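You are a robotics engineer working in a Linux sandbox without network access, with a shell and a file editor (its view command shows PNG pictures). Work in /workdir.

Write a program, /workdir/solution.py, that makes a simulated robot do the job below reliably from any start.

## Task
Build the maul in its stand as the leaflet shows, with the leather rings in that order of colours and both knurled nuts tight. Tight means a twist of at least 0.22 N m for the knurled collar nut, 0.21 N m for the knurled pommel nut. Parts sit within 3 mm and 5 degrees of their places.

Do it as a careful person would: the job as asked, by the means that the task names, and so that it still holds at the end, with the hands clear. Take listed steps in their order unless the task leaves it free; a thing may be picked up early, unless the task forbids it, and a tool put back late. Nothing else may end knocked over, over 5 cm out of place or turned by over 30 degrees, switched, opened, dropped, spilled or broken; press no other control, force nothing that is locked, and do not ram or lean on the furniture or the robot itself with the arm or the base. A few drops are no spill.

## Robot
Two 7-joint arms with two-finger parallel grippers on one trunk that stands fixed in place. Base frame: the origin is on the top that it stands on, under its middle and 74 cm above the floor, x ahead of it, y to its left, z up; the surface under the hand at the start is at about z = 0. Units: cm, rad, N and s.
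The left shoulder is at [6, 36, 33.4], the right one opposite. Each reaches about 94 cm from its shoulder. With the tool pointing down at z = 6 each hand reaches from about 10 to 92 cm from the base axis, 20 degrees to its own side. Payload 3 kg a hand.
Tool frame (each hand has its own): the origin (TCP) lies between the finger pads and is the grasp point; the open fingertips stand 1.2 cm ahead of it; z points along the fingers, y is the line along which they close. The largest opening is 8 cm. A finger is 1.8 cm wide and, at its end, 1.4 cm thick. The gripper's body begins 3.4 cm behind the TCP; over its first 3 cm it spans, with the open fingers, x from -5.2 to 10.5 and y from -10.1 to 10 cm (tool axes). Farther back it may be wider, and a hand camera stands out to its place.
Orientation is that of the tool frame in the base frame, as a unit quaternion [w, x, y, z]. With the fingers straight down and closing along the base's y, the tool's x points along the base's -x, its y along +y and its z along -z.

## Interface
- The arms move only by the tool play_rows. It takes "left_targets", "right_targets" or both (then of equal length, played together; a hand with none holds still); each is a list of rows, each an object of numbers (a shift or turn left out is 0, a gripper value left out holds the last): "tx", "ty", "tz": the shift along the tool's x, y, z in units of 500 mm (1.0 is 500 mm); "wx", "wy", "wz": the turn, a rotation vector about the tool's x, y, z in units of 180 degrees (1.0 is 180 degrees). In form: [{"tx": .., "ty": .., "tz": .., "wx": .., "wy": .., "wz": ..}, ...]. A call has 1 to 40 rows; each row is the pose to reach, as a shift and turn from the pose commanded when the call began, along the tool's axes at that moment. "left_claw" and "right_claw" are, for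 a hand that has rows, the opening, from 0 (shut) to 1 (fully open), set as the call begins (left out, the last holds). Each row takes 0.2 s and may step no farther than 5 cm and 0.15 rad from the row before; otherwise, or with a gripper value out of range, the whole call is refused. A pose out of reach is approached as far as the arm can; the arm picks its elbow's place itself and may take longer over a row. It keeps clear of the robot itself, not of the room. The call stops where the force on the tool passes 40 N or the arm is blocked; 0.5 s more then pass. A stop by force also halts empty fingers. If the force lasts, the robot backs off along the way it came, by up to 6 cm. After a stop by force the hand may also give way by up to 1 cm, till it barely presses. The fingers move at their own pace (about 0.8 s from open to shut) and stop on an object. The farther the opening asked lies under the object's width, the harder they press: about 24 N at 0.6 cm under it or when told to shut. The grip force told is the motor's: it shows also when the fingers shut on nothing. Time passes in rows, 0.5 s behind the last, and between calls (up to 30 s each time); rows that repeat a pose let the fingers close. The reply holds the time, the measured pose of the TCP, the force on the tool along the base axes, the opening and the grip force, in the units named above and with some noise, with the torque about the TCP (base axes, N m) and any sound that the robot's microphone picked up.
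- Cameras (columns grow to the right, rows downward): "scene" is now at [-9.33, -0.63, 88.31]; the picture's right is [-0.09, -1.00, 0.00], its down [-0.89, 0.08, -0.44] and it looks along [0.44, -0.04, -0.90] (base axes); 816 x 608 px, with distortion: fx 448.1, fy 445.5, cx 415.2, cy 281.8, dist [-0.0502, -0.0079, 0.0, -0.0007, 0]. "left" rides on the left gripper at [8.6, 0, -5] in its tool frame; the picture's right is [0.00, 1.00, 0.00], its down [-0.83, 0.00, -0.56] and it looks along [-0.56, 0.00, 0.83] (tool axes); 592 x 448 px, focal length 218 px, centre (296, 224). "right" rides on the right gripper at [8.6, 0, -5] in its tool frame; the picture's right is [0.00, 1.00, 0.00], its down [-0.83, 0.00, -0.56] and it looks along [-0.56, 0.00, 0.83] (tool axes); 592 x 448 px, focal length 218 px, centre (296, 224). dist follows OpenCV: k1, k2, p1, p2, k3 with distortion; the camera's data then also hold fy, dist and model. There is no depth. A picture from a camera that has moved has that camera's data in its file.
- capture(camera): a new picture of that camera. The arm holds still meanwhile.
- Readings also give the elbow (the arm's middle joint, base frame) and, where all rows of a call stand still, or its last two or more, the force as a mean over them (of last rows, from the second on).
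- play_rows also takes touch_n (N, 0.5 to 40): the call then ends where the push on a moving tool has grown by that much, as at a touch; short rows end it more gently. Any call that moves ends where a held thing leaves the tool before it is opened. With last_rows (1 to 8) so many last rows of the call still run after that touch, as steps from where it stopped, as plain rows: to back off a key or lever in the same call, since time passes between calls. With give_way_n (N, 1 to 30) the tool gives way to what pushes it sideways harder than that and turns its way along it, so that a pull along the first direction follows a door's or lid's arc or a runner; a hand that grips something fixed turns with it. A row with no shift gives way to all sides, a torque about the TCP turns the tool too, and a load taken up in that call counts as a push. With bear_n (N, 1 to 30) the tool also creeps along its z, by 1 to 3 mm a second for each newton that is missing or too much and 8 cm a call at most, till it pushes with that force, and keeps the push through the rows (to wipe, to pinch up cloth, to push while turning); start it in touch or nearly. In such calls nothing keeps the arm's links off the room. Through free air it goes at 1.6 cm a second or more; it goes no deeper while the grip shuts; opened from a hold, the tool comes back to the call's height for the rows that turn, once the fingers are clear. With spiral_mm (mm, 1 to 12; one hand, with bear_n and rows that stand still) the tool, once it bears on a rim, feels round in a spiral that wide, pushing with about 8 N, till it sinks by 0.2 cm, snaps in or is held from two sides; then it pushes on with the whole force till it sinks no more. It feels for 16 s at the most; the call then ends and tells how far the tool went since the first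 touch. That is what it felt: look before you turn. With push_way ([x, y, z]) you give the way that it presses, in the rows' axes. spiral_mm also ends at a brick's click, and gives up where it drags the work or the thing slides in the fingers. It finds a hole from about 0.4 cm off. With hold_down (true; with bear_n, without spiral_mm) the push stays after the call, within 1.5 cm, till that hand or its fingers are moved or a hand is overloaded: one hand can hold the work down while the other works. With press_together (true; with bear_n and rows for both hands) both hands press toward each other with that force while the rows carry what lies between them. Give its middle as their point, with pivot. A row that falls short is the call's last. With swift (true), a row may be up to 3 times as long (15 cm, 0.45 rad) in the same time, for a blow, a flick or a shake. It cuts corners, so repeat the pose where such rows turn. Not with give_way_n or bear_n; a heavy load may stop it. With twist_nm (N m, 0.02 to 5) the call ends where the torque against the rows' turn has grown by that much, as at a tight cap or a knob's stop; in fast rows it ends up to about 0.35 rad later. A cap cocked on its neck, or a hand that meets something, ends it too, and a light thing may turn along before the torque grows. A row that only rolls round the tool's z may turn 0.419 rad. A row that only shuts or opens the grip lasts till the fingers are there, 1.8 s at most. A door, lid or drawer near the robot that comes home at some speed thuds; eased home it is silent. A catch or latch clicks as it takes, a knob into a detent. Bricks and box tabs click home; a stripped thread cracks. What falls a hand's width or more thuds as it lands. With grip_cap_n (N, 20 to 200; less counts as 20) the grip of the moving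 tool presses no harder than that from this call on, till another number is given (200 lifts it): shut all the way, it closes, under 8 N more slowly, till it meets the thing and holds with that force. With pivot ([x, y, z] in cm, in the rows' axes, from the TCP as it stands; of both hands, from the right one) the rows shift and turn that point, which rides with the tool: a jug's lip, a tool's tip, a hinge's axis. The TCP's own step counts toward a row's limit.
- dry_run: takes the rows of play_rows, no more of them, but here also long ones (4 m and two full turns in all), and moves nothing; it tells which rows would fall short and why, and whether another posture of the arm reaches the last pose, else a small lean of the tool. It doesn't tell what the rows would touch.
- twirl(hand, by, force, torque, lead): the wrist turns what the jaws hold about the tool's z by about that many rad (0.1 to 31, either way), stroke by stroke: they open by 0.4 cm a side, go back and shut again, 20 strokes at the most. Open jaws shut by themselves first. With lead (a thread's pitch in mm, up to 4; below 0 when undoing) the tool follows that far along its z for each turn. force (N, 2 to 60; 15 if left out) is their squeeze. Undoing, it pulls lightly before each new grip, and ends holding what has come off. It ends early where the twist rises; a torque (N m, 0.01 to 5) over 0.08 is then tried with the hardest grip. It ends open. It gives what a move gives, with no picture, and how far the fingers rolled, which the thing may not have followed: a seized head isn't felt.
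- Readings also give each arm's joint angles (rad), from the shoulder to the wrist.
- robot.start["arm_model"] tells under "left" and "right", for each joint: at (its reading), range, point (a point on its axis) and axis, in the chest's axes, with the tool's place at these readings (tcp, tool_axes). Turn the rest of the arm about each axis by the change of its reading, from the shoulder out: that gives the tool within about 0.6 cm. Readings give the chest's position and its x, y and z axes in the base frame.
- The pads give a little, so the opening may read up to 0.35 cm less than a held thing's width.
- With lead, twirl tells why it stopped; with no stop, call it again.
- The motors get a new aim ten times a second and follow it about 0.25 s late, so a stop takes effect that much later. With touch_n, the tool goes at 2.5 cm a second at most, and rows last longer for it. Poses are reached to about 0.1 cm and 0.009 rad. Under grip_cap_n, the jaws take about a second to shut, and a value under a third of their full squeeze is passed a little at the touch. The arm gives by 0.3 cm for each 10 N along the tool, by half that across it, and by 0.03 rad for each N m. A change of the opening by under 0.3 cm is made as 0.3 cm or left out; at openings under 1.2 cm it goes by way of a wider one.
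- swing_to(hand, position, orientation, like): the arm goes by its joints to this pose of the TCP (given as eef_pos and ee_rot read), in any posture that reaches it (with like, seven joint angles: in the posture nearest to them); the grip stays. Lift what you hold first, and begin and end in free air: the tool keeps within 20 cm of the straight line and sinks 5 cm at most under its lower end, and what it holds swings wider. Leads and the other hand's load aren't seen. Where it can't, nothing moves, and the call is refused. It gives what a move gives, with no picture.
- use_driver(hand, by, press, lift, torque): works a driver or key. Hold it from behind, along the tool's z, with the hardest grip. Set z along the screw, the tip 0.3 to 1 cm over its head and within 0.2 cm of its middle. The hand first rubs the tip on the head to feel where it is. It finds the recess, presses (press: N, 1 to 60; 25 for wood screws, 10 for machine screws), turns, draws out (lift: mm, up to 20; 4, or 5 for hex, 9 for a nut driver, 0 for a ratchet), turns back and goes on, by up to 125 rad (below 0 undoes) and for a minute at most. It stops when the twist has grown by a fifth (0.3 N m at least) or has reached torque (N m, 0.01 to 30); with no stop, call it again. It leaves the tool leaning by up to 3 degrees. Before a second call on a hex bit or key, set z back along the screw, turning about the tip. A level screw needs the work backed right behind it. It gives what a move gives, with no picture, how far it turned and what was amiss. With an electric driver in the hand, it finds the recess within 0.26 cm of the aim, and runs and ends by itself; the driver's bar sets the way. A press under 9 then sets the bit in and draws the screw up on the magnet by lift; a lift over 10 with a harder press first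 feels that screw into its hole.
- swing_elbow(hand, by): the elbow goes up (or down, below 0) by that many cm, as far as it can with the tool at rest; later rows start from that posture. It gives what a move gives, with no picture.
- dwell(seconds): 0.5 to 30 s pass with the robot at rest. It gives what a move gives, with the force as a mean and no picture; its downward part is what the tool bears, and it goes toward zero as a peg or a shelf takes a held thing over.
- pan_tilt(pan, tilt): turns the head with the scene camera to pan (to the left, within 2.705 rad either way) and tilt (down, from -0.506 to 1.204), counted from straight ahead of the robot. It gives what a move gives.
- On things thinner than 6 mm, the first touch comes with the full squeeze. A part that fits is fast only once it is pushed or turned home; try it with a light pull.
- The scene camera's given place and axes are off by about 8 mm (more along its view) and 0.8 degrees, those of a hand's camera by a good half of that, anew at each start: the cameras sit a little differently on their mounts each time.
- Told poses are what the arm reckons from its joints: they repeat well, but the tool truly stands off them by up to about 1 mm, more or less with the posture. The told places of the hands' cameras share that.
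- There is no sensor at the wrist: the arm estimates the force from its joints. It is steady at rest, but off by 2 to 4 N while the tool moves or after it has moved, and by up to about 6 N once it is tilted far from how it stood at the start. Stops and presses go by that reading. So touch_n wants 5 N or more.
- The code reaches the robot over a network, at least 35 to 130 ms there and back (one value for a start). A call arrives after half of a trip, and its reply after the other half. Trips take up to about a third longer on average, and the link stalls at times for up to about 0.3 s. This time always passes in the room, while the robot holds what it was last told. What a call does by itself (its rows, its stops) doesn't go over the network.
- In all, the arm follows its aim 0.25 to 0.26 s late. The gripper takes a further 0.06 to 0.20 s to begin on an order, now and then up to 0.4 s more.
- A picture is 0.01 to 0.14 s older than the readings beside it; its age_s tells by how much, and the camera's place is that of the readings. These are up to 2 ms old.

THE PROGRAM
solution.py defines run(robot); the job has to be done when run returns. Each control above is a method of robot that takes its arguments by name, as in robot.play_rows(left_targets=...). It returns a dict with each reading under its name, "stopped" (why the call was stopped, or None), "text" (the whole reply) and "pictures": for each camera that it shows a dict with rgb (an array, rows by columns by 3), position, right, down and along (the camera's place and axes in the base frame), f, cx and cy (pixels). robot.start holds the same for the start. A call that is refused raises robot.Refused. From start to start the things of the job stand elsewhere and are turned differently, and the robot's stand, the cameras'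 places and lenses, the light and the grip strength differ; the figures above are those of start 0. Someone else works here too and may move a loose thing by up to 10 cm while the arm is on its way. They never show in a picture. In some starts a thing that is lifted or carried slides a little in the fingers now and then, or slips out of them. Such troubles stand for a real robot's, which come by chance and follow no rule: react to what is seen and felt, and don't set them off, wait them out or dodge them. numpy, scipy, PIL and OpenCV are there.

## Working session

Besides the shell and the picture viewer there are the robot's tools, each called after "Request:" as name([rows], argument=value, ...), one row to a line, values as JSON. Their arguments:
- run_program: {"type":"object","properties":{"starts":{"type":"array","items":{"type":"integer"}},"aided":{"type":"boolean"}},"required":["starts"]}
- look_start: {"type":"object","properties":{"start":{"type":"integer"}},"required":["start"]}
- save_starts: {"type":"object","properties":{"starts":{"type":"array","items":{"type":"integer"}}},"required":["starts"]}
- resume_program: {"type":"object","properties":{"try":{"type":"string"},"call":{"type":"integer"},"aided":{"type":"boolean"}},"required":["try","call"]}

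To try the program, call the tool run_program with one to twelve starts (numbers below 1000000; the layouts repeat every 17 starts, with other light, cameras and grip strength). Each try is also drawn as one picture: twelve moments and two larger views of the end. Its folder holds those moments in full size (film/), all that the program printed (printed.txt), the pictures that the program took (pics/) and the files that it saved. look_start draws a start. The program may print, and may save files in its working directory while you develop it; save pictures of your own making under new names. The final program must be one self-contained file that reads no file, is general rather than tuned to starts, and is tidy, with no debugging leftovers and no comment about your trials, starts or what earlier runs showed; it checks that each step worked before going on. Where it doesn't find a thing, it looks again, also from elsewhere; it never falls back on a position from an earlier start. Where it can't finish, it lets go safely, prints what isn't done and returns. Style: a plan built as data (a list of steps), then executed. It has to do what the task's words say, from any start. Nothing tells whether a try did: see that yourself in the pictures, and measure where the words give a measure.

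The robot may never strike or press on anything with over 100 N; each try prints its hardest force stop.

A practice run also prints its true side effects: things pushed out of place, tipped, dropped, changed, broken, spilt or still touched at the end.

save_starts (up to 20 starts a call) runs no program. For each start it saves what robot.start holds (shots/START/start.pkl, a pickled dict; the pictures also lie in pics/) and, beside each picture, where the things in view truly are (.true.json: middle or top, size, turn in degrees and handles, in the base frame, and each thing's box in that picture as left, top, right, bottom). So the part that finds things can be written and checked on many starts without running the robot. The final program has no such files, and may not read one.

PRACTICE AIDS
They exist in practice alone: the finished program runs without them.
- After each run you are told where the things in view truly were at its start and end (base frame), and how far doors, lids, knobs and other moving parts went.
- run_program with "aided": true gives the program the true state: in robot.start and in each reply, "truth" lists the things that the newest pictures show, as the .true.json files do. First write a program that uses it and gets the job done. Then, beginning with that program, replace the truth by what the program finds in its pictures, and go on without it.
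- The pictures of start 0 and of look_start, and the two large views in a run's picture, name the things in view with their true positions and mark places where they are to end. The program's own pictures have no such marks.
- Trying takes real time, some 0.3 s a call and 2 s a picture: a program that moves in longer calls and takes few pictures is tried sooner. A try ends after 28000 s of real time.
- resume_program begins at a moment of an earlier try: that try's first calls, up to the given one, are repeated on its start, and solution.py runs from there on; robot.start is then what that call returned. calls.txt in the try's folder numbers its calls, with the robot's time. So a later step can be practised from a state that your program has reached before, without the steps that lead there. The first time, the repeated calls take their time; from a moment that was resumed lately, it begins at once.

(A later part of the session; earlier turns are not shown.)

```bash
cd /workdir && ls && wc -l src/*.py
```

```text
allp.pkl
dev.py
devlib.py
devrun.py
drop.py
e1.py
e11.py
e12.py
e13.py
e14.py
e2.py
ed.py
fake.py
lg.sh
lib0.py
lib1.py
log.txt
m.py
m1.npy
mk.sh
pics
probe.py
probe1.py
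probe2.py
probe3.py
proto.py
r1.py
r2.py
r3.py
res.sh
rp.py
runs
shots
sim.py
simall.sh
solution.py
solution_076.py
solution_079.py
src
src_046
src_049
src_057
src_061
src_075
src_076
src_079
src_ctx4
src_ctx5
st.py
start0
stop2.py
t1.py
t10.py
t11.py
t12.py
t13.py
t14.py
t15.py
t16.py
t17.py
t18.py
t19.py
t2.py
t20.py
t21.py
t22.py
t23.py
t24.py
t25.py
t26.py
t27.py
t28.py
t29.py
t3.py
t30.py
t31.py
t32.py
t33.py
t34.py
t35.py
t36.py
t37.py
t38.py
t39.py
t4.py
t40.py
t41.py
t5.py
t50.py
t51.py
t52.py
t53.py
t54.py
t55.py
t56.py
t57.py
t58.py
t59.py
t6.py
t60.py
t61.py
t62.py
t63.py
t64.py
t65.py
t66.py
t67.py
t68.py
t69.py
t7.py
t70.py
t71.py
t72.py
t73.py
t74.py
t75.py
t76.py
t77.py
t78.py
t8.py
t80.py
t81.py
t82.py
t83.py
t84.py
t85.py
t86.py
t87.py
t88.py
t89.py
t9.py
t90.py
tmpview.py
topple.py
v
vis.py
x1.py
x2.py
  126 src/0_head.py
   59 src/a_geom.py
  156 src/b_kin.py
  238 src/c_arm.py
  488 src/d_see.py
  339 src/e_job.py
  391 src/f_job.py
    7 src/g_run.py
 1804 total
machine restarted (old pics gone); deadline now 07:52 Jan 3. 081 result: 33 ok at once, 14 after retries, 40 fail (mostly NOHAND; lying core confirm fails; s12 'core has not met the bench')
081 analysis: phantoms (toppled hypotheses at leaflet edge / beside the real part) block grasps -> keep toppled sightings only if ranked within wanted count; lying core often unseen from scene; put_down fallback went straight down off the table (081_start12 #154). lg.sh RUN FROM TO = log excerpt; t90.py = blockers per failed trial
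```

```bash
cd /workdir && cat src/0_head.py src/d_see.py
```

```text
"""Builds the stacked leather maul in its stand. Lengths are in cm, angles in rad."""

from dataclasses import dataclass, replace
from itertools import dropwhile, islice, product

import cv2
import numpy as np
from scipy.ndimage import maximum_filter
from scipy.optimize import least_squares
from scipy.sparse.csgraph import dijkstra
from scipy.spatial.transform import Rotation

# ---------------------------------------------------------------- the parts and the plan


@dataclass(frozen=True)
class Part:
    name: str
    colour: tuple
    profile: tuple  # (radius, height) pairs from the foot upward
    hole: float     # radius of its bore
    grip: float     # height of the grasp point over the foot

    @property
    def radius(self):
        return max(radius for radius, _ in self.profile)

    @property
    def height(self):
        return self.profile[-1][1]

    @property
    def bulk(self):
        """Radius and height of its body; of the core, that is its foot."""
        return (FOOT_ACROSS / 2, 1.0) if self is CORE else (self.radius, self.height)

    @property
    def falls(self):
        """The angles at which it is sought when it may have toppled, or have fallen against something."""
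        if self is CORE:
            return [np.pi / 2 + 0.068]
        return [0.35, 0.7, 1.05, np.pi / 2] + [np.pi] * (self in (COLLAR, POMMEL))

    @property
    def play(self):
        """The angle by which it can cock on the rod."""
        bore, length = 2 * self.hole, self.height - 0.2
        return np.arccos(2 * CORE.profile[-1][0] / np.hypot(bore, length)) - np.arctan2(length, bore)

    @property
    def opening(self):
        """An opening of the fingers that clears it."""
        return max(2 * self.radius + 1.4, 3.5)


@dataclass(frozen=True)
class Step:
    action: str
    part: Part = None
    seat: float = 0.0     # height at which the part's foot is to end
    guided: bool = False  # the part is too heavy, and its way too long, to let it slide down the rod
    twist: float = 0.0    # N m that count as tight
    pitch: float = 0.0

    @property
    def adds_part(self):
        return self.action in ("insert", "thread")

    @property
    def top(self):
        """How high the stack on the rod reaches after it."""
        return self.seat + self.part.bulk[1]

    def __str__(self):
        return self.action.replace("_", " ") + (f" ({self.part.name})" if self.part else "")


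def leather_ring(shade, *colour):
    return Part(shade + " leather ring", colour, ((1.6, 0), (1.6, 1.0)), 0.43, 1.35)


# A tone is lightness, red over green and green over blue, as log ratios to the bench's mat.
# A colour is a pair of tones: plain, and with the light glancing off it.
MAT = (0, 0, 0), (0.05, 0, 0)
PAPER = (0.8, 0.10, 0.09), (1.2, 0.10, 0.09)
BRASS = (0.25, 0.33, 0.98), (0.85, 0.22, 0.80)
WOOD_TONE = 0.38, 0.30, 0.45
USUAL_LIGHT = 4.2, -0.05, 0.02  # the mat's own tone in a picture with no colour cast

CORE = Part("core", ((0.4, 0.08, 0.07), (1.05, 0.06, 0.05)),
            ((0.55, 1.0), (0.55, 8.6), (0.385, 8.6), (0.385, 20.4)), 0.0, 18.8)
WASHER = Part("brass washer", BRASS, ((2.4, 0), (2.4, 0.8)), 0.62, 1.35)
HEAD = Part("nylon head", ((0.75, 0.10, 0.10), (1.1, 0.08, 0.07)), ((2.6, 0), (2.6, 6.0)), 0.62, 5.2)
COLLAR = Part("collar nut", BRASS, ((1.88, 0), (1.88, 1.05), (1.65, 1.6)), 0.62, 1.35)
BLACK = leather_ring("black", (-0.66, 0.11, 0.09), (-0.25, 0.08, 0.04))
CREAM = leather_ring("cream", (0.55, 0.17, 0.28), (0.72, 0.15, 0.22))
BROWN = leather_ring("brown", (-0.23, 0.55, 0.46), (0.08, 0.39, 0.22))
RED = leather_ring("red", (-0.32, 1.04, 0.13), (0.06, 0.66, 0.05))
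BUTT = Part("butt plate", ((0.7, 0.08, 0.05), (1.05, 0.07, 0.03)), ((1.7, 0), (1.7, 0.8)), 0.43, 1.35)
POMMEL = Part("pommel nut", BRASS,
              ((1.4, 0), (1.4, 1.6), (1.35, 1.77), (1.21, 1.91), (1.01, 2.02), (0.3, 2.2)), 0.43, 1.5)

PLAN = [
    Step("look_around"),
    Step("make_room"),
    Step("insert", CORE, 1.2),
    Step("thread", WASHER, 2.2, guided=True),
    Step("thread", HEAD, 3.0, guided=True),
    Step("thread", COLLAR, 10.05, guided=True),
    Step("tighten_from_the_side", COLLAR, 9.0, twist=0.22, pitch=0.175),
    Step("thread", BLACK, 10.6),
    Step("thread", CREAM, 11.6),
    Step("thread", BROWN, 12.6),
    Step("thread", BROWN, 13.6),
    Step("thread", RED, 14.6),
    Step("thread", BROWN, 15.6),
    Step("thread", BROWN, 16.6),
    Step("thread", CREAM, 17.6),
    Step("thread", BLACK, 18.6),
    Step("thread", BUTT, 19.6),
    Step("thread", POMMEL, 21.05),
    Step("tighten_from_above", POMMEL, 20.4, twist=0.21, pitch=0.125),
]

FOOT_ACROSS, SOCKET_ACROSS, SOCKET_TOP, ROD_TIP = 3.4, 3.48, 2.0, 21.6


# ---------------------------------------------------------------- outlines
# An outline is an array of edge points and their tangents, shaped (2, points, 3).


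def placed(outline, origin, axes=np.eye(3)):
    points, tangents = outline @ axes.T
    return np.array([points + origin, tangents])


def joined(*outlines):
    return np.concatenate(outlines, 1)


def rim(radius, z, count=48):
    return np.array([radius * spokes(count) + z * UP, np.cross(UP, spokes(count))])


def segment(start, end, spacing=0.25):
    start, end = np.array(start, float), np.array(end, float)
    shares = np.linspace(0.12, 0.88, int(np.linalg.norm(end - start) / spacing) + 1)[:, None]
    return np.array([start + shares * (end - start), np.ones_like(shares) * unit(end - start)])


def hexagon(across, z):
    """A level hexagon with one flat facing along x."""
    side = segment([across / 2, -across / 12 ** 0.5, z], [across / 2, across / 12 ** 0.5, z])
    return joined(*(placed(side, 0, rot(k * np.pi / 3 * UP)) for k in range(6)))


def stand_outline():
    corners = np.array([[1, 1, 0], [-1, 1, 0], [-1, -1, 0], [1, -1, 0]])
    bolts = [placed(rim(0.55, 1.75, 12), corner * [2.2, 4.77, 0]) for corner in corners]
    socket = placed(joined(hexagon(SOCKET_ACROSS, SOCKET_TOP), hexagon(5.4, SOCKET_TOP)), 0, rot(np.pi / 2 * UP))
    return joined(socket, *bolts)


def tip_outline(eye, top):
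    """The threaded tip of the rod: its end, its sides and the lower border of its thread."""
    toward = unit(at(eye, 0))
    side, ahead = 0.4 * np.cross(UP, toward), spokes(32) @ toward
    return joined(rim(0.31, top, 32)[:, ahead < -0.3], rim(0.4, top - 1.35, 32)[:, ahead > 0.3],
                  *(segment(s * side + (top - 1.35) * UP, s * side + top * UP, 0.12) for s in (-1, 1)))


def part_outline(part, eye):
    """The edges of a part that show from the eye, all in the part's own axes."""
    pieces = []
    if part is CORE:
        for edge, end_shows in ((hexagon(FOOT_ACROSS, 0.0), eye[2] < 0), (hexagon(FOOT_ACROSS, 1.0), eye[2] > 1)):
            pieces.append(edge[:, end_shows | (((eye - edge[0]) * np.cross(edge[1], UP)).sum(1) > 0)])
    rims = np.array([rim(radius, z) for radius, z in [(0, part.profile[0][1]), *part.profile, (0, part.height)]])
    slopes = np.diff(rims[:, 0], axis=0)
    normals = unit(np.cross(rims[1:, 1], slopes))
    facing = ((eye - rims[1:, 0]) * normals).sum(-1) > 0
    creased = (normals[:-1] * normals[1:]).sum(-1) < 0.6
    for edge, shows in zip(rims[1:-1], (facing[:-1] != facing[1:]) | facing[:-1] & creased):
        if np.ptp(edge[0, :, 0]) > 2:
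            pieces.append(edge[:, shows])
    for face, spoke in np.argwhere(facing != np.roll(facing, 1, 1)):
        pieces.append(segment(rims[face, 0, spoke], rims[face + 1, 0, spoke], 0.25 + part.height / 60))
    if part is POMMEL:
        pieces.append(rims[2][:, facing[1]])
    if part.hole and (eye[2] < 0 or eye[2] > part.height and part is not POMMEL):
        pieces.append(rim(part.hole, part.height * (eye[2] > 0), 20))
    return joined(*pieces)


# ---------------------------------------------------------------- seeing


def tone(rgb):
    """Lightness, red over green and green over blue, on a scale where the light is an offset."""
    return np.log(np.maximum(rgb, 0) + 4) @ np.array([[1 / 3, 1, 0], [1 / 3, -1, 1], [1 / 3, 0, -1]], np.float32)


def likeness(tones, colour):
    """From 1 where the tones match a colour to 0; vivid colours get more leeway."""
    plain, glancing = np.array(colour)
    leeway = 0.07 + 0.12 * np.hypot(plain[1], plain[2]) + np.array([0.16, 0, 0])
    off, sheen = (tones - plain) / leeway, (glancing - plain) / leeway
    off -= np.clip(off @ sheen / (sheen @ sheen), 0, 1)[..., None] * sheen
    return np.exp(-0.5 * (off ** 2).sum(-1)).astype(np.float32)


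class View:
    """A picture and the pose of its camera, corrected by the way the camera sits on its mount."""

    FINGER_ROW = 286

    def __init__(self, picture, mount=np.zeros(6)):
        self.picture = picture
        self.rgb = np.asarray(picture["rgb"], np.float32)
        left, _, right = np.linalg.svd(np.stack([picture[key] for key in ("right", "down", "along")], 1))
        self.given = np.array(picture["position"]), left @ right
        self.eye, self.axes = self.given
        self.correct(mount)

    def correct(self, mount):
        eye, axes = self.given
        self.eye, self.axes = eye + axes @ mount[:3], axes @ rot(mount[3:])

    def project(self, points):
        lens = self.picture
        local = (points - self.eye) @ self.axes
        flat = local[..., :2] / np.maximum(local[..., 2:], 0.1)
        if "dist" in lens:
            square = np.minimum((flat ** 2).sum(-1, keepdims=True), 2)
            flat = flat * (1 + lens["dist"][0] * square + lens["dist"][1] * square ** 2)
        return flat * [lens["f"], lens.get("fy", lens["f"])] + [lens["cx"] - 0.5, lens["cy"] - 0.5]

    def shows(self, points):
        """Which points lie in the picture, short of a hand's own fingers."""
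        pixels = self.project(points)
        height, width = self.rgb.shape[:2]
        bottom = height - 3 if "dist" in self.picture else self.FINGER_ROW
        return ((pixels > 2) & (pixels < [width - 3, bottom])).all(-1)

    def sample(self, pixels):
        maps = np.clip(pixels, -9, 9999).astype(np.float32).reshape(-1, pixels.shape[-2], 2)
        return cv2.remap(self.rgb, maps, None, cv2.INTER_LINEAR).reshape(*pixels.shape[:-1], 3)

    def tones(self, points):
        return tone(self.sample(self.project(points)))

    def light(self, grid, seen):
        """The tone that the mat would have at each point of a level grid, as told by bare mat and wood."""
        tones = self.tones(grid)
        casts = level_grid(0, 0.28, 0.02).reshape(-1, 3)[:, [2, 0, 1]]
        samples = tones[seen][::seen.sum() // 1000 + 1] - USUAL_LIGHT - casts[:, None]
        votes = sum((np.abs(samples - ground) < [0.7, 0.03, 0.04]).all(-1).sum(1) for ground in (0, WOOD_TONE))
        light = USUAL_LIGHT + casts[np.argmax(votes * (1 - 5 * (casts ** 2).sum(1)))]
        offsets = tones - np.where((tones - light)[..., 1:].sum(-1, keepdims=True) > 0.38, WOOD_TONE, 0)
        for spread in ([0.7, 0.06, 0.09], [0.4, 0.06, 0.09]):
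            bare = seen & (np.abs(offsets - light) < spread).all(-1)
            if bare.sum() > 50:
                light = np.median(offsets[bare], 0)
        blur = 3.0 / gap(grid[0, 0], grid[0, 1])
        weight, shade = (cv2.GaussianBlur(np.float32(bare * values), None, blur)
                         for values in (1, offsets[..., 0] - light[0]))
        return light + (shade / (weight + 0.05))[..., None] * [1, 0, 0]

    def daylight(self, centre, leaflet=None):
        """The same for the whole bench around a place."""
        grid = level_grid(at(centre, 0), 25, 0.5)
        hidden = leaflet.hides(self.eye, grid) if leaflet else np.False_
        return np.median(self.light(grid, self.shows(grid) & ~hidden), (0, 1))

    def normals(self, points, tangents):
        """Pixels of outline points and the directions across the outline there."""
        pixels = self.project(points)
        along = unit(self.project(points + 0.01 * tangents) - pixels)
        return pixels, along[..., ::-1] * [1, -1]

    def contrast(self, points, tangents):
        """From 0 to 1: how plainly the picture has an edge at each outline point."""
        pixels, across = self.normals(points, tangents)
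        colours = np.log([self.sample(pixels + side * across) + 10 for side in (-1, -3, 1, 3)])
        narrow, wide = ((colours[:2] - colours[2:]) ** 2).sum(-1)
        return narrow / (narrow + 0.1 * wide + 0.02)

    def edges(self, outline, reach):
        """The strongest edge within reach pixels across each outline point, and the direction across."""
        pixels, across = self.normals(*outline)
        steps = np.arange(-reach - 1, reach + 1.01, 0.25)
        lines = pixels[:, None] + steps[:, None] * across[:, None]
        colours = sum(self.sample(lines + side * across[:, None, ::-1] * [1, -1]) for side in (-1, 0, 1))
        slope = np.linalg.norm(colours[:, 8:] - colours[:, :-8], axis=2)
        near = np.abs(np.arange(slope.shape[1]) - slope.argmax(1)[:, None]) < 7
        weights = np.maximum(slope - 0.7 * slope.max(1, keepdims=True), 0) * near + 1e-9
        return pixels + (weights @ steps[4:-4] / weights.sum(1))[:, None] * across, across

    def search(self, outline, shifts):
        """The shift at which an outline best meets the picture's edges, and how well."""
        shifts = shifts.reshape(-1, 3)
        scores = self.contrast(outline[0] + shifts[:, None], outline[1]).mean(1)
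        return scores.max(), shifts[scores.argmax()]


def fit(model, guess, spread, reaches=(3, 2, 2)):
    """Refine parameters, known to about their spread, until model's (view, outline) pairs lie on edges.

    Also gives the share of the outline points that then have an edge within a pixel."""
    guess = found = np.array(guess, float)
    for reach in reaches:
        edges = [view.edges(outline, reach) for view, outline in model(found)]

        def misses(values):
            return np.concatenate([((view.project(outline[0]) - pixels) * across).sum(1)
                                   for (view, outline), (pixels, across) in zip(model(values), edges)])

        def costs(values):
            off = misses(values) * 4 / reach
            return np.append(reach / 4 * np.sign(off) * np.log1p(off ** 2) ** 0.5, 0.5 * (values - guess) / spread)

        found = least_squares(costs, found, x_scale=spread, max_nfev=25).x
    return found, float(np.mean(np.abs(misses(found)) < 1))


@dataclass(eq=False)
class Sighting:
    part: Part
    foot: np.ndarray   # where it rests on the bench
    score: float
    yaw: float = 0.0
    fall: float = 0.0  # how far it has toppled toward its yaw

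    @property
    def lies(self):
        return 0 < self.fall < np.pi

    @property
    def leans(self):
        """Whether it lies propped on something, with its face more up than aside."""
        return 0 < self.fall < 1.4 and self.part is not CORE

    @property
    def period(self):
        """The turn after which it looks the same."""
        return np.pi if len(self.part.profile) == 2 and not self.leans else 2 * np.pi

    @property
    def size(self):
        """Radius and height of the room that it takes."""
        radius, height = self.part.bulk
        return (np.hypot(radius, height / 2), 2 * radius) if self.lies else (self.part.radius, self.part.height)

    @property
    def pose(self):
        """The middle of the part's own foot, and its axes."""
        radius, height = self.part.bulk
        axes = rot(self.yaw * UP) @ rot([0, self.fall, 0])
        return self.foot + np.abs(axes[2]) @ [radius, 0, height / 2] * UP - height / 2 * axes[:, 2], axes

    def outline(self, view):
        origin, axes = self.pose
        return placed(part_outline(self.part, (view.eye - origin) @ axes), origin, axes)


def sharpen(view, thing):
    """Fit a sighting to a fraction of a pixel."""
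    def model(values):
        return [(view, placed(outline, *replace(thing, foot=at(values, 0), yaw=values[2], fall=values[3]).pose))]

    origin, axes = thing.pose
    outline = part_outline(thing.part, (view.eye - origin) @ axes)
    spread = np.array([0.5, 0.5, 0.2 if thing.part is CORE or thing.lies else 1e-3, 0.2 if thing.leans else 1e-4])
    found, _ = fit(model, [*thing.foot[:2], thing.yaw, thing.fall], spread)
    thing.foot, thing.yaw = at(found, 0), found[2]
    if thing.leans:
        thing.fall = np.clip(found[3], 0.18, 1.3)


def examine(view, guess, leaflet):
    """The best fits of a part's outline near a guess at it, toppled about as far and turned any way."""
    part, foot = guess.part, guess.foot
    step = np.linalg.norm(view.eye - foot) / view.picture["f"] * 1.5
    leeway = (2.4 if part is HEAD else 1.2) + 1.2 * (guess.fall == np.pi / 2)
    if not guess.lies:
        options = [replace(guess, yaw=yaw) for yaw in np.arange(6 if part is CORE else 1) * np.pi / 18]
    elif part is CORE:
        options = [replace(guess, yaw=yaw, fall=leaflet.stops_core(foot, yaw)) for yaw in np.arange(0, 2 * np.pi, 0.03)]
    else:
        options = [replace(guess, yaw=yaw) for yaw in np.arange(0, guess.period, 0.3 if guess.leans else 0.15)]
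    for thing in options:
        outline = thing.outline(view)
        _, shift = view.search(outline[:, ::3 if guess.lies else 1], level_grid(0, leeway, max(step, leeway / 12)))
        thing.score, shift = view.search(outline, level_grid(shift, step, step / 3))
        thing.foot = foot + shift
    options.sort(key=lambda thing: -thing.score)
    if not guess.lies:
        return options[:1]
    best = options[:2] + [thing for thing in options if np.cos(thing.yaw - options[0].yaw) < -0.9][:2]
    for thing in best:
        sharpen(view, thing)
        thing.score = view.contrast(*thing.outline(view)).mean()
    return best


def looks_like(view, thing, light):
    """From 0 to 1: whether it has the part's colour, and a hole where it should have one."""
    part, (origin, axes) = thing.part, thing.pose
    facing = unit(view.eye - origin) @ axes[:, 2]
    face, domed = part.bulk[1] * (facing > 0), part is POMMEL and facing > 0
    sidelong = thing.lies and abs(facing) < 0.45
    end, middle = (view.tones(placed(ring, origin, axes)[0])
                   for ring in (rim(0.67 * part.bulk[0], face - 0.5 * domed), rim(0.25, face)))
    back = view.tones(origin + 2 * part.hole * UP + np.linspace(0.3, 0.7, 20)[:, None] * part.height * axes[:, 2])
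    dark = (np.median(end[:, 0]) - np.percentile(middle[:, 0], 20)) / 0.3
    hole = 1.0 if sidelong or part in (CORE, BLACK) else np.clip(2 - dark if domed else dark, 0, 1)
    surface = back if sidelong or thing.lies and not thing.leans else end
    return likeness(np.median(surface, 0) - light, part.colour) ** 0.3 * (0.6 + 0.4 * hole)


def find_parts(view, parts, upset, centre, half, leaflet, least):
    """Sightings of loose parts within a rectangle: patches of their colour that also have their outline.

    The upset ones among them are also sought askew, on their side or upside down."""
    step = 0.25
    grid = level_grid(at(centre, 0), half, step)
    light = view.light(grid, view.shows(grid) & ~leaflet.hides(view.eye, grid))
    distance = np.linalg.norm(level_grid(0, 5, step), axis=2)
    sightings = []
    for part, fall in [(part, fall) for part in parts for fall in [0.0] + part.falls * (part in upset)]:
        radius, height = part.bulk
        tops = grid + (radius * np.sin(fall) + 0.8 * height * abs(np.cos(fall))) * UP
        seen = view.shows(tops) & ~leaflet.hides(view.eye, tops)
        inside, around = distance < radius, (distance > radius + 0.8) & (distance < radius + 1.8)
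        kernel = np.float32(inside / inside.sum() - 0.7 * around / around.sum())
        patch = cv2.filter2D(likeness(view.tones(tops) - light, part.colour) * seen, -1, kernel)
        peaks = np.argwhere((patch == maximum_filter(patch, 13)) & (patch > 0.12) & seen)
        for cell in sorted(map(tuple, peaks), key=lambda cell: -patch[cell])[:9]:
            for sighting in examine(view, Sighting(part, grid[cell], 0.0, fall=fall), leaflet):
                likely = 0.9 if sighting.leans else 0.95 if fall else 1
                sighting.score *= likely * looks_like(view, sighting, light[cell])
                sightings.append(sighting)
    kept = []
    for sighting in sorted(sightings, key=lambda sighting: -sighting.score):
        if sighting.score > least and all(gap(sighting.foot, other.foot) > 2.6 for other in kept):
            kept.append(sighting)
    return kept


def find_stand(view, centre, half):
    """Where the stand is: all green, with mat and no paper around it; or None."""
    step = 0.4
    grid = level_grid(at(centre, 1.5), half, step)
    seen = view.shows(grid)
    tones = view.tones(grid) - view.light(grid, seen)
    size = np.abs(level_grid(0, 9, step))[..., :2]
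    inside, near, far = ((size < np.add([3.3, 5.7], margin)).all(-1) for margin in (0, 1, 3))

    def share(image, mask):
        return cv2.filter2D(np.float32(image * seen), -1, np.float32(mask / mask.sum()))

    green = np.clip(-10 * tones[..., 1] - 0.6, 0, 1)
    score = share(green, inside) - share(green + likeness(tones, PAPER), far & ~near)
    score *= np.minimum(2.5 * share(likeness(tones, MAT), far & ~near), 1)
    cell = np.unravel_index(score.argmax(), score.shape)
    return at(grid[cell], 0) if score[cell] > 0.45 else None


def calibrate(views, mount, stand, leeway, known=False):
    """How a camera sits on its mount, where the stand is, and how well the views bear that out."""
    outline = stand_outline()

    def model(values):
        for view in views:
            view.correct(values[:6])
        return [(view, placed(outline, values[6:9], rot(values[9] * UP))) for view in views]

    def misses(values):
        pixels = [view.project(shape[0]) - mark for (view, shape), mark in zip(model(values), marks)]
        return np.append(np.concatenate(pixels) / 10, (values - guess) / spread)

    guess = np.array([*mount, *stand, 0.0])
    spread = np.array([0.6] * 3 + [0.015] * 3 + ([0.01] * 4 if known else [3, 3, 0.01, 0.01]))
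    shifts = level_grid(0, leeway, 0.15)
    marks = [view.project(shape[0] + view.search(shape, shifts)[1]) for view, shape in model(guess)]
    found, quality = fit(model, least_squares(misses, guess, x_scale=spread, loss="soft_l1").x, spread, (3, 3, 2, 2))
    return found[:6], at(found[6:8], 0), quality


@dataclass
class Leaflet:
    """The leaning board of instructions, whose drawings must not be taken for parts."""

    edge: np.ndarray  # middle of its lower edge
    yaw: float

    HALF_WIDTH, LENGTH, LEAN = 21.0, 30.6, np.pi / 6

    @property
    def axes(self):
        """Into the board, along its lower edge, and up its slope."""
        return rot(self.yaw * UP) @ rot([0, self.LEAN, 0])

    def hides(self, eye, points):
        eye, points = (eye - self.edge) @ self.axes, (points - self.edge) @ self.axes
        share = eye[0] / np.where(points[..., 0] == eye[0], 1e-6, eye[0] - points[..., 0])
        _, side, up = np.moveaxis(eye + share[..., None] * (points - eye), -1, 0)
        return (share > 0) & (share < 1) & (np.abs(side) < self.HALF_WIDTH + 0.5) & (up > -1) & (up < self.LENGTH + 1)

    def stops_core(self, foot, yaw):
        """How far the core topples from a place toward a yaw till its tip meets the board or the bench."""
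        falls = np.linspace(0.5, CORE.falls[0], 115)
        along = np.outer(np.sin(falls), heading(yaw)) + np.outer(np.cos(falls), UP)
        depth, side, _ = ((foot + 1.7 * UP + (CORE.height - 0.5) * along - self.edge) @ self.axes).T
        return min(falls[(depth > -0.4) & (np.abs(side) < self.HALF_WIDTH)], default=falls[-1])

    def border(self, margin):
        """Points that lie a margin inside the board's lower edge and the lower ends of its sides."""
        side = self.HALF_WIDTH - margin
        points = [(0, y, margin) for y in np.linspace(-19, 19, 14)]
        points += [(0, y, z) for y in (-side, side) for z in np.linspace(2, 10, 5)]
        return np.array(points) @ self.axes.T + self.edge


def find_leaflet(view, stand):
    """The leaflet behind the stand: paper inside its border and none outside."""
    light = view.daylight(stand)
    places = level_grid(stand + [16, 0, 0], (9, 18), 0.4).reshape(-1, 3)
    options = []
    for yaw in np.linspace(-0.2, 0.2, 17):
        inside, outside = (likeness(view.tones(Leaflet(places[:, None], yaw).border(margin)) - light, PAPER).mean(1)
                           for margin in (0.4, -0.4))
        options.append((np.max(inside - outside), Leaflet(places[np.argmax(inside - outside)], yaw)))
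    score, leaflet = max(options, key=lambda option: option[0])
    return leaflet if score > 0.15 else None


def find_core_rise(view, foot):
    """How far over its place the upright core's tip shows, and how plainly: its sides end there, in an arc."""
    toward, rises = unit(at(view.eye - foot, 0)), np.arange(-0.2, 1.0, 0.04)
    side, top = 0.4 * np.cross(UP, toward), CORE.height + 0.1
    arc = rim(0.31, top, 32)[:, spokes(32) @ toward < -0.3]
    below, above = (joined(*(segment(s * side + z * UP, s * side + (z + 0.5) * UP, 0.06) for s in (-1, 1)))
                    for z in (top - 0.7, top))
    places = foot + (rises[:, None, None] * UP + np.linspace(-0.4, 0.4, 17)[:, None] * side)[:, :, None]
    scores = sum(sign * view.contrast(points + places, tangents).mean(-1)
                 for sign, (points, tangents) in zip((1, 1, -1), (arc, below, above)))
    scores = scores.max(1) - 0.2 * np.abs(rises)
    return rises[scores.argmax()], scores.max()


def find_held(view, part, foot, axes, tcp, tool, standing):
    """The pose of a part between the fingers, where it may have slid or swung from the pose expected.

    One picture cannot tell a slide downward from one toward the camera. So a part that still stands on the
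    bench is taken to have slid level, and a lifted one downward. Of the long core, only the swing is told,
    and only while its foot hangs below the hand."""
    if part is CORE and axes[:, 2] @ tool[:, 2] > -0.7:
        return foot, axes
    if part is CORE:
        outline, play = hexagon(FOOT_ACROSS, 1.0), np.full(3, 0.002)
    else:
        outline = part_outline(part, (view.eye - foot) @ axes)
        play = np.array([0.3, 0.1, 0.002] if standing else [0.002, 0.1, 0.3])
    ways = np.array([np.cross(tool[:, 1], UP), tool[:, 1], UP])

    def pose(values):
        turn = rot(values[3] * tool[:, 1])
        return tcp + turn @ (foot - tcp) + values[:3] @ ways, turn @ axes @ rot(values[4] * UP)

    def model(values):
        return [(view, placed(outline * (1 + values[5] * (1 - UP)), *pose(values)))]

    shares = level_grid([0 if standing else -2, 0, 0], 0 if part is CORE else (2.4, 2), 0.2).reshape(-1, 3)
    slides = (shares[:, [0, 1, 0]] * play) @ ways
    options = []
    for swing in np.linspace(-0.45, 0.45, 2 * round(4 * part.grip) + 1):
        score, shift = view.search(model(np.array([0, 0, 0, swing, 0, 0]))[0][1], slides)
        options.append((score - 0.1 * abs(swing) - 0.03 * np.linalg.norm(shift), [*(ways @ shift), swing, 0, 0]))
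    _, guess = max(options, key=lambda option: option[0])
    spread = np.array([*np.maximum(play, [0, 0.03, 0]), 0.1, 0.01 if part is CORE else 1e-3, 0.03])
    return pose(fit(model, guess, spread)[0])


def find_axis(view, outline, axis):
    """Where an outline that belongs on the maul's axis shows, close to where it is expected."""
    _, shift = view.search(placed(outline, axis), level_grid(0, 0.27, 0.03))
    found, _ = fit(lambda values: [(view, placed(outline, at(values, 0)))], (axis + shift)[:2], np.full(2, 0.03), [1.5])
    return at(found, 0)


def find_gap(view, nut, seat):
    """How high a nut on the rod stands over its seat; None if it does not show."""
    outline = placed(part_outline(nut, view.eye - seat - 0.5 * UP), seat)
    aside = np.linspace(-0.2, 0.2, 9)[:, None, None] * unit(np.cross(UP, view.eye - seat))
    _, shift = view.search(outline, aside + np.arange(-0.3, 1.5, 0.04)[:, None] * UP)
    found, quality = fit(lambda values: [(view, placed(outline, values))], shift, np.array([0.01, 0.01, 0.3]), (2, 1.5))
    return found[2] if quality > 0.4 else None


def sits_at(view, part, foot, leaflet):
    """Whether a view from above shows a part at a place on the maul's axis, by its far edge and its colour."""
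    if part is CORE:
        rise, score = find_core_rise(view, foot)
        print("sits", rise, score)  # DEV
        return rise < 0.45 and score > 0.9
    eye = view.eye - foot
    outline = part_outline(part, eye)
    far = (outline[0] @ unit(at(eye, 0)) < 0.2 * part.radius) & (outline[0, :, 2] > part.height / 2)
    beside_rod = np.abs(outline[0] @ unit(np.cross(UP, eye))) > 0.65
    edge, shift = view.search(placed(outline[:, far & beside_rod], foot), level_grid(0, 0.2, 0.04))
    colour = looks_like(view, Sighting(part, foot + shift, edge), view.daylight(foot, leaflet))
    print("sits", edge, colour)  # DEV
    return edge > 0.55 and colour > 0.4
```

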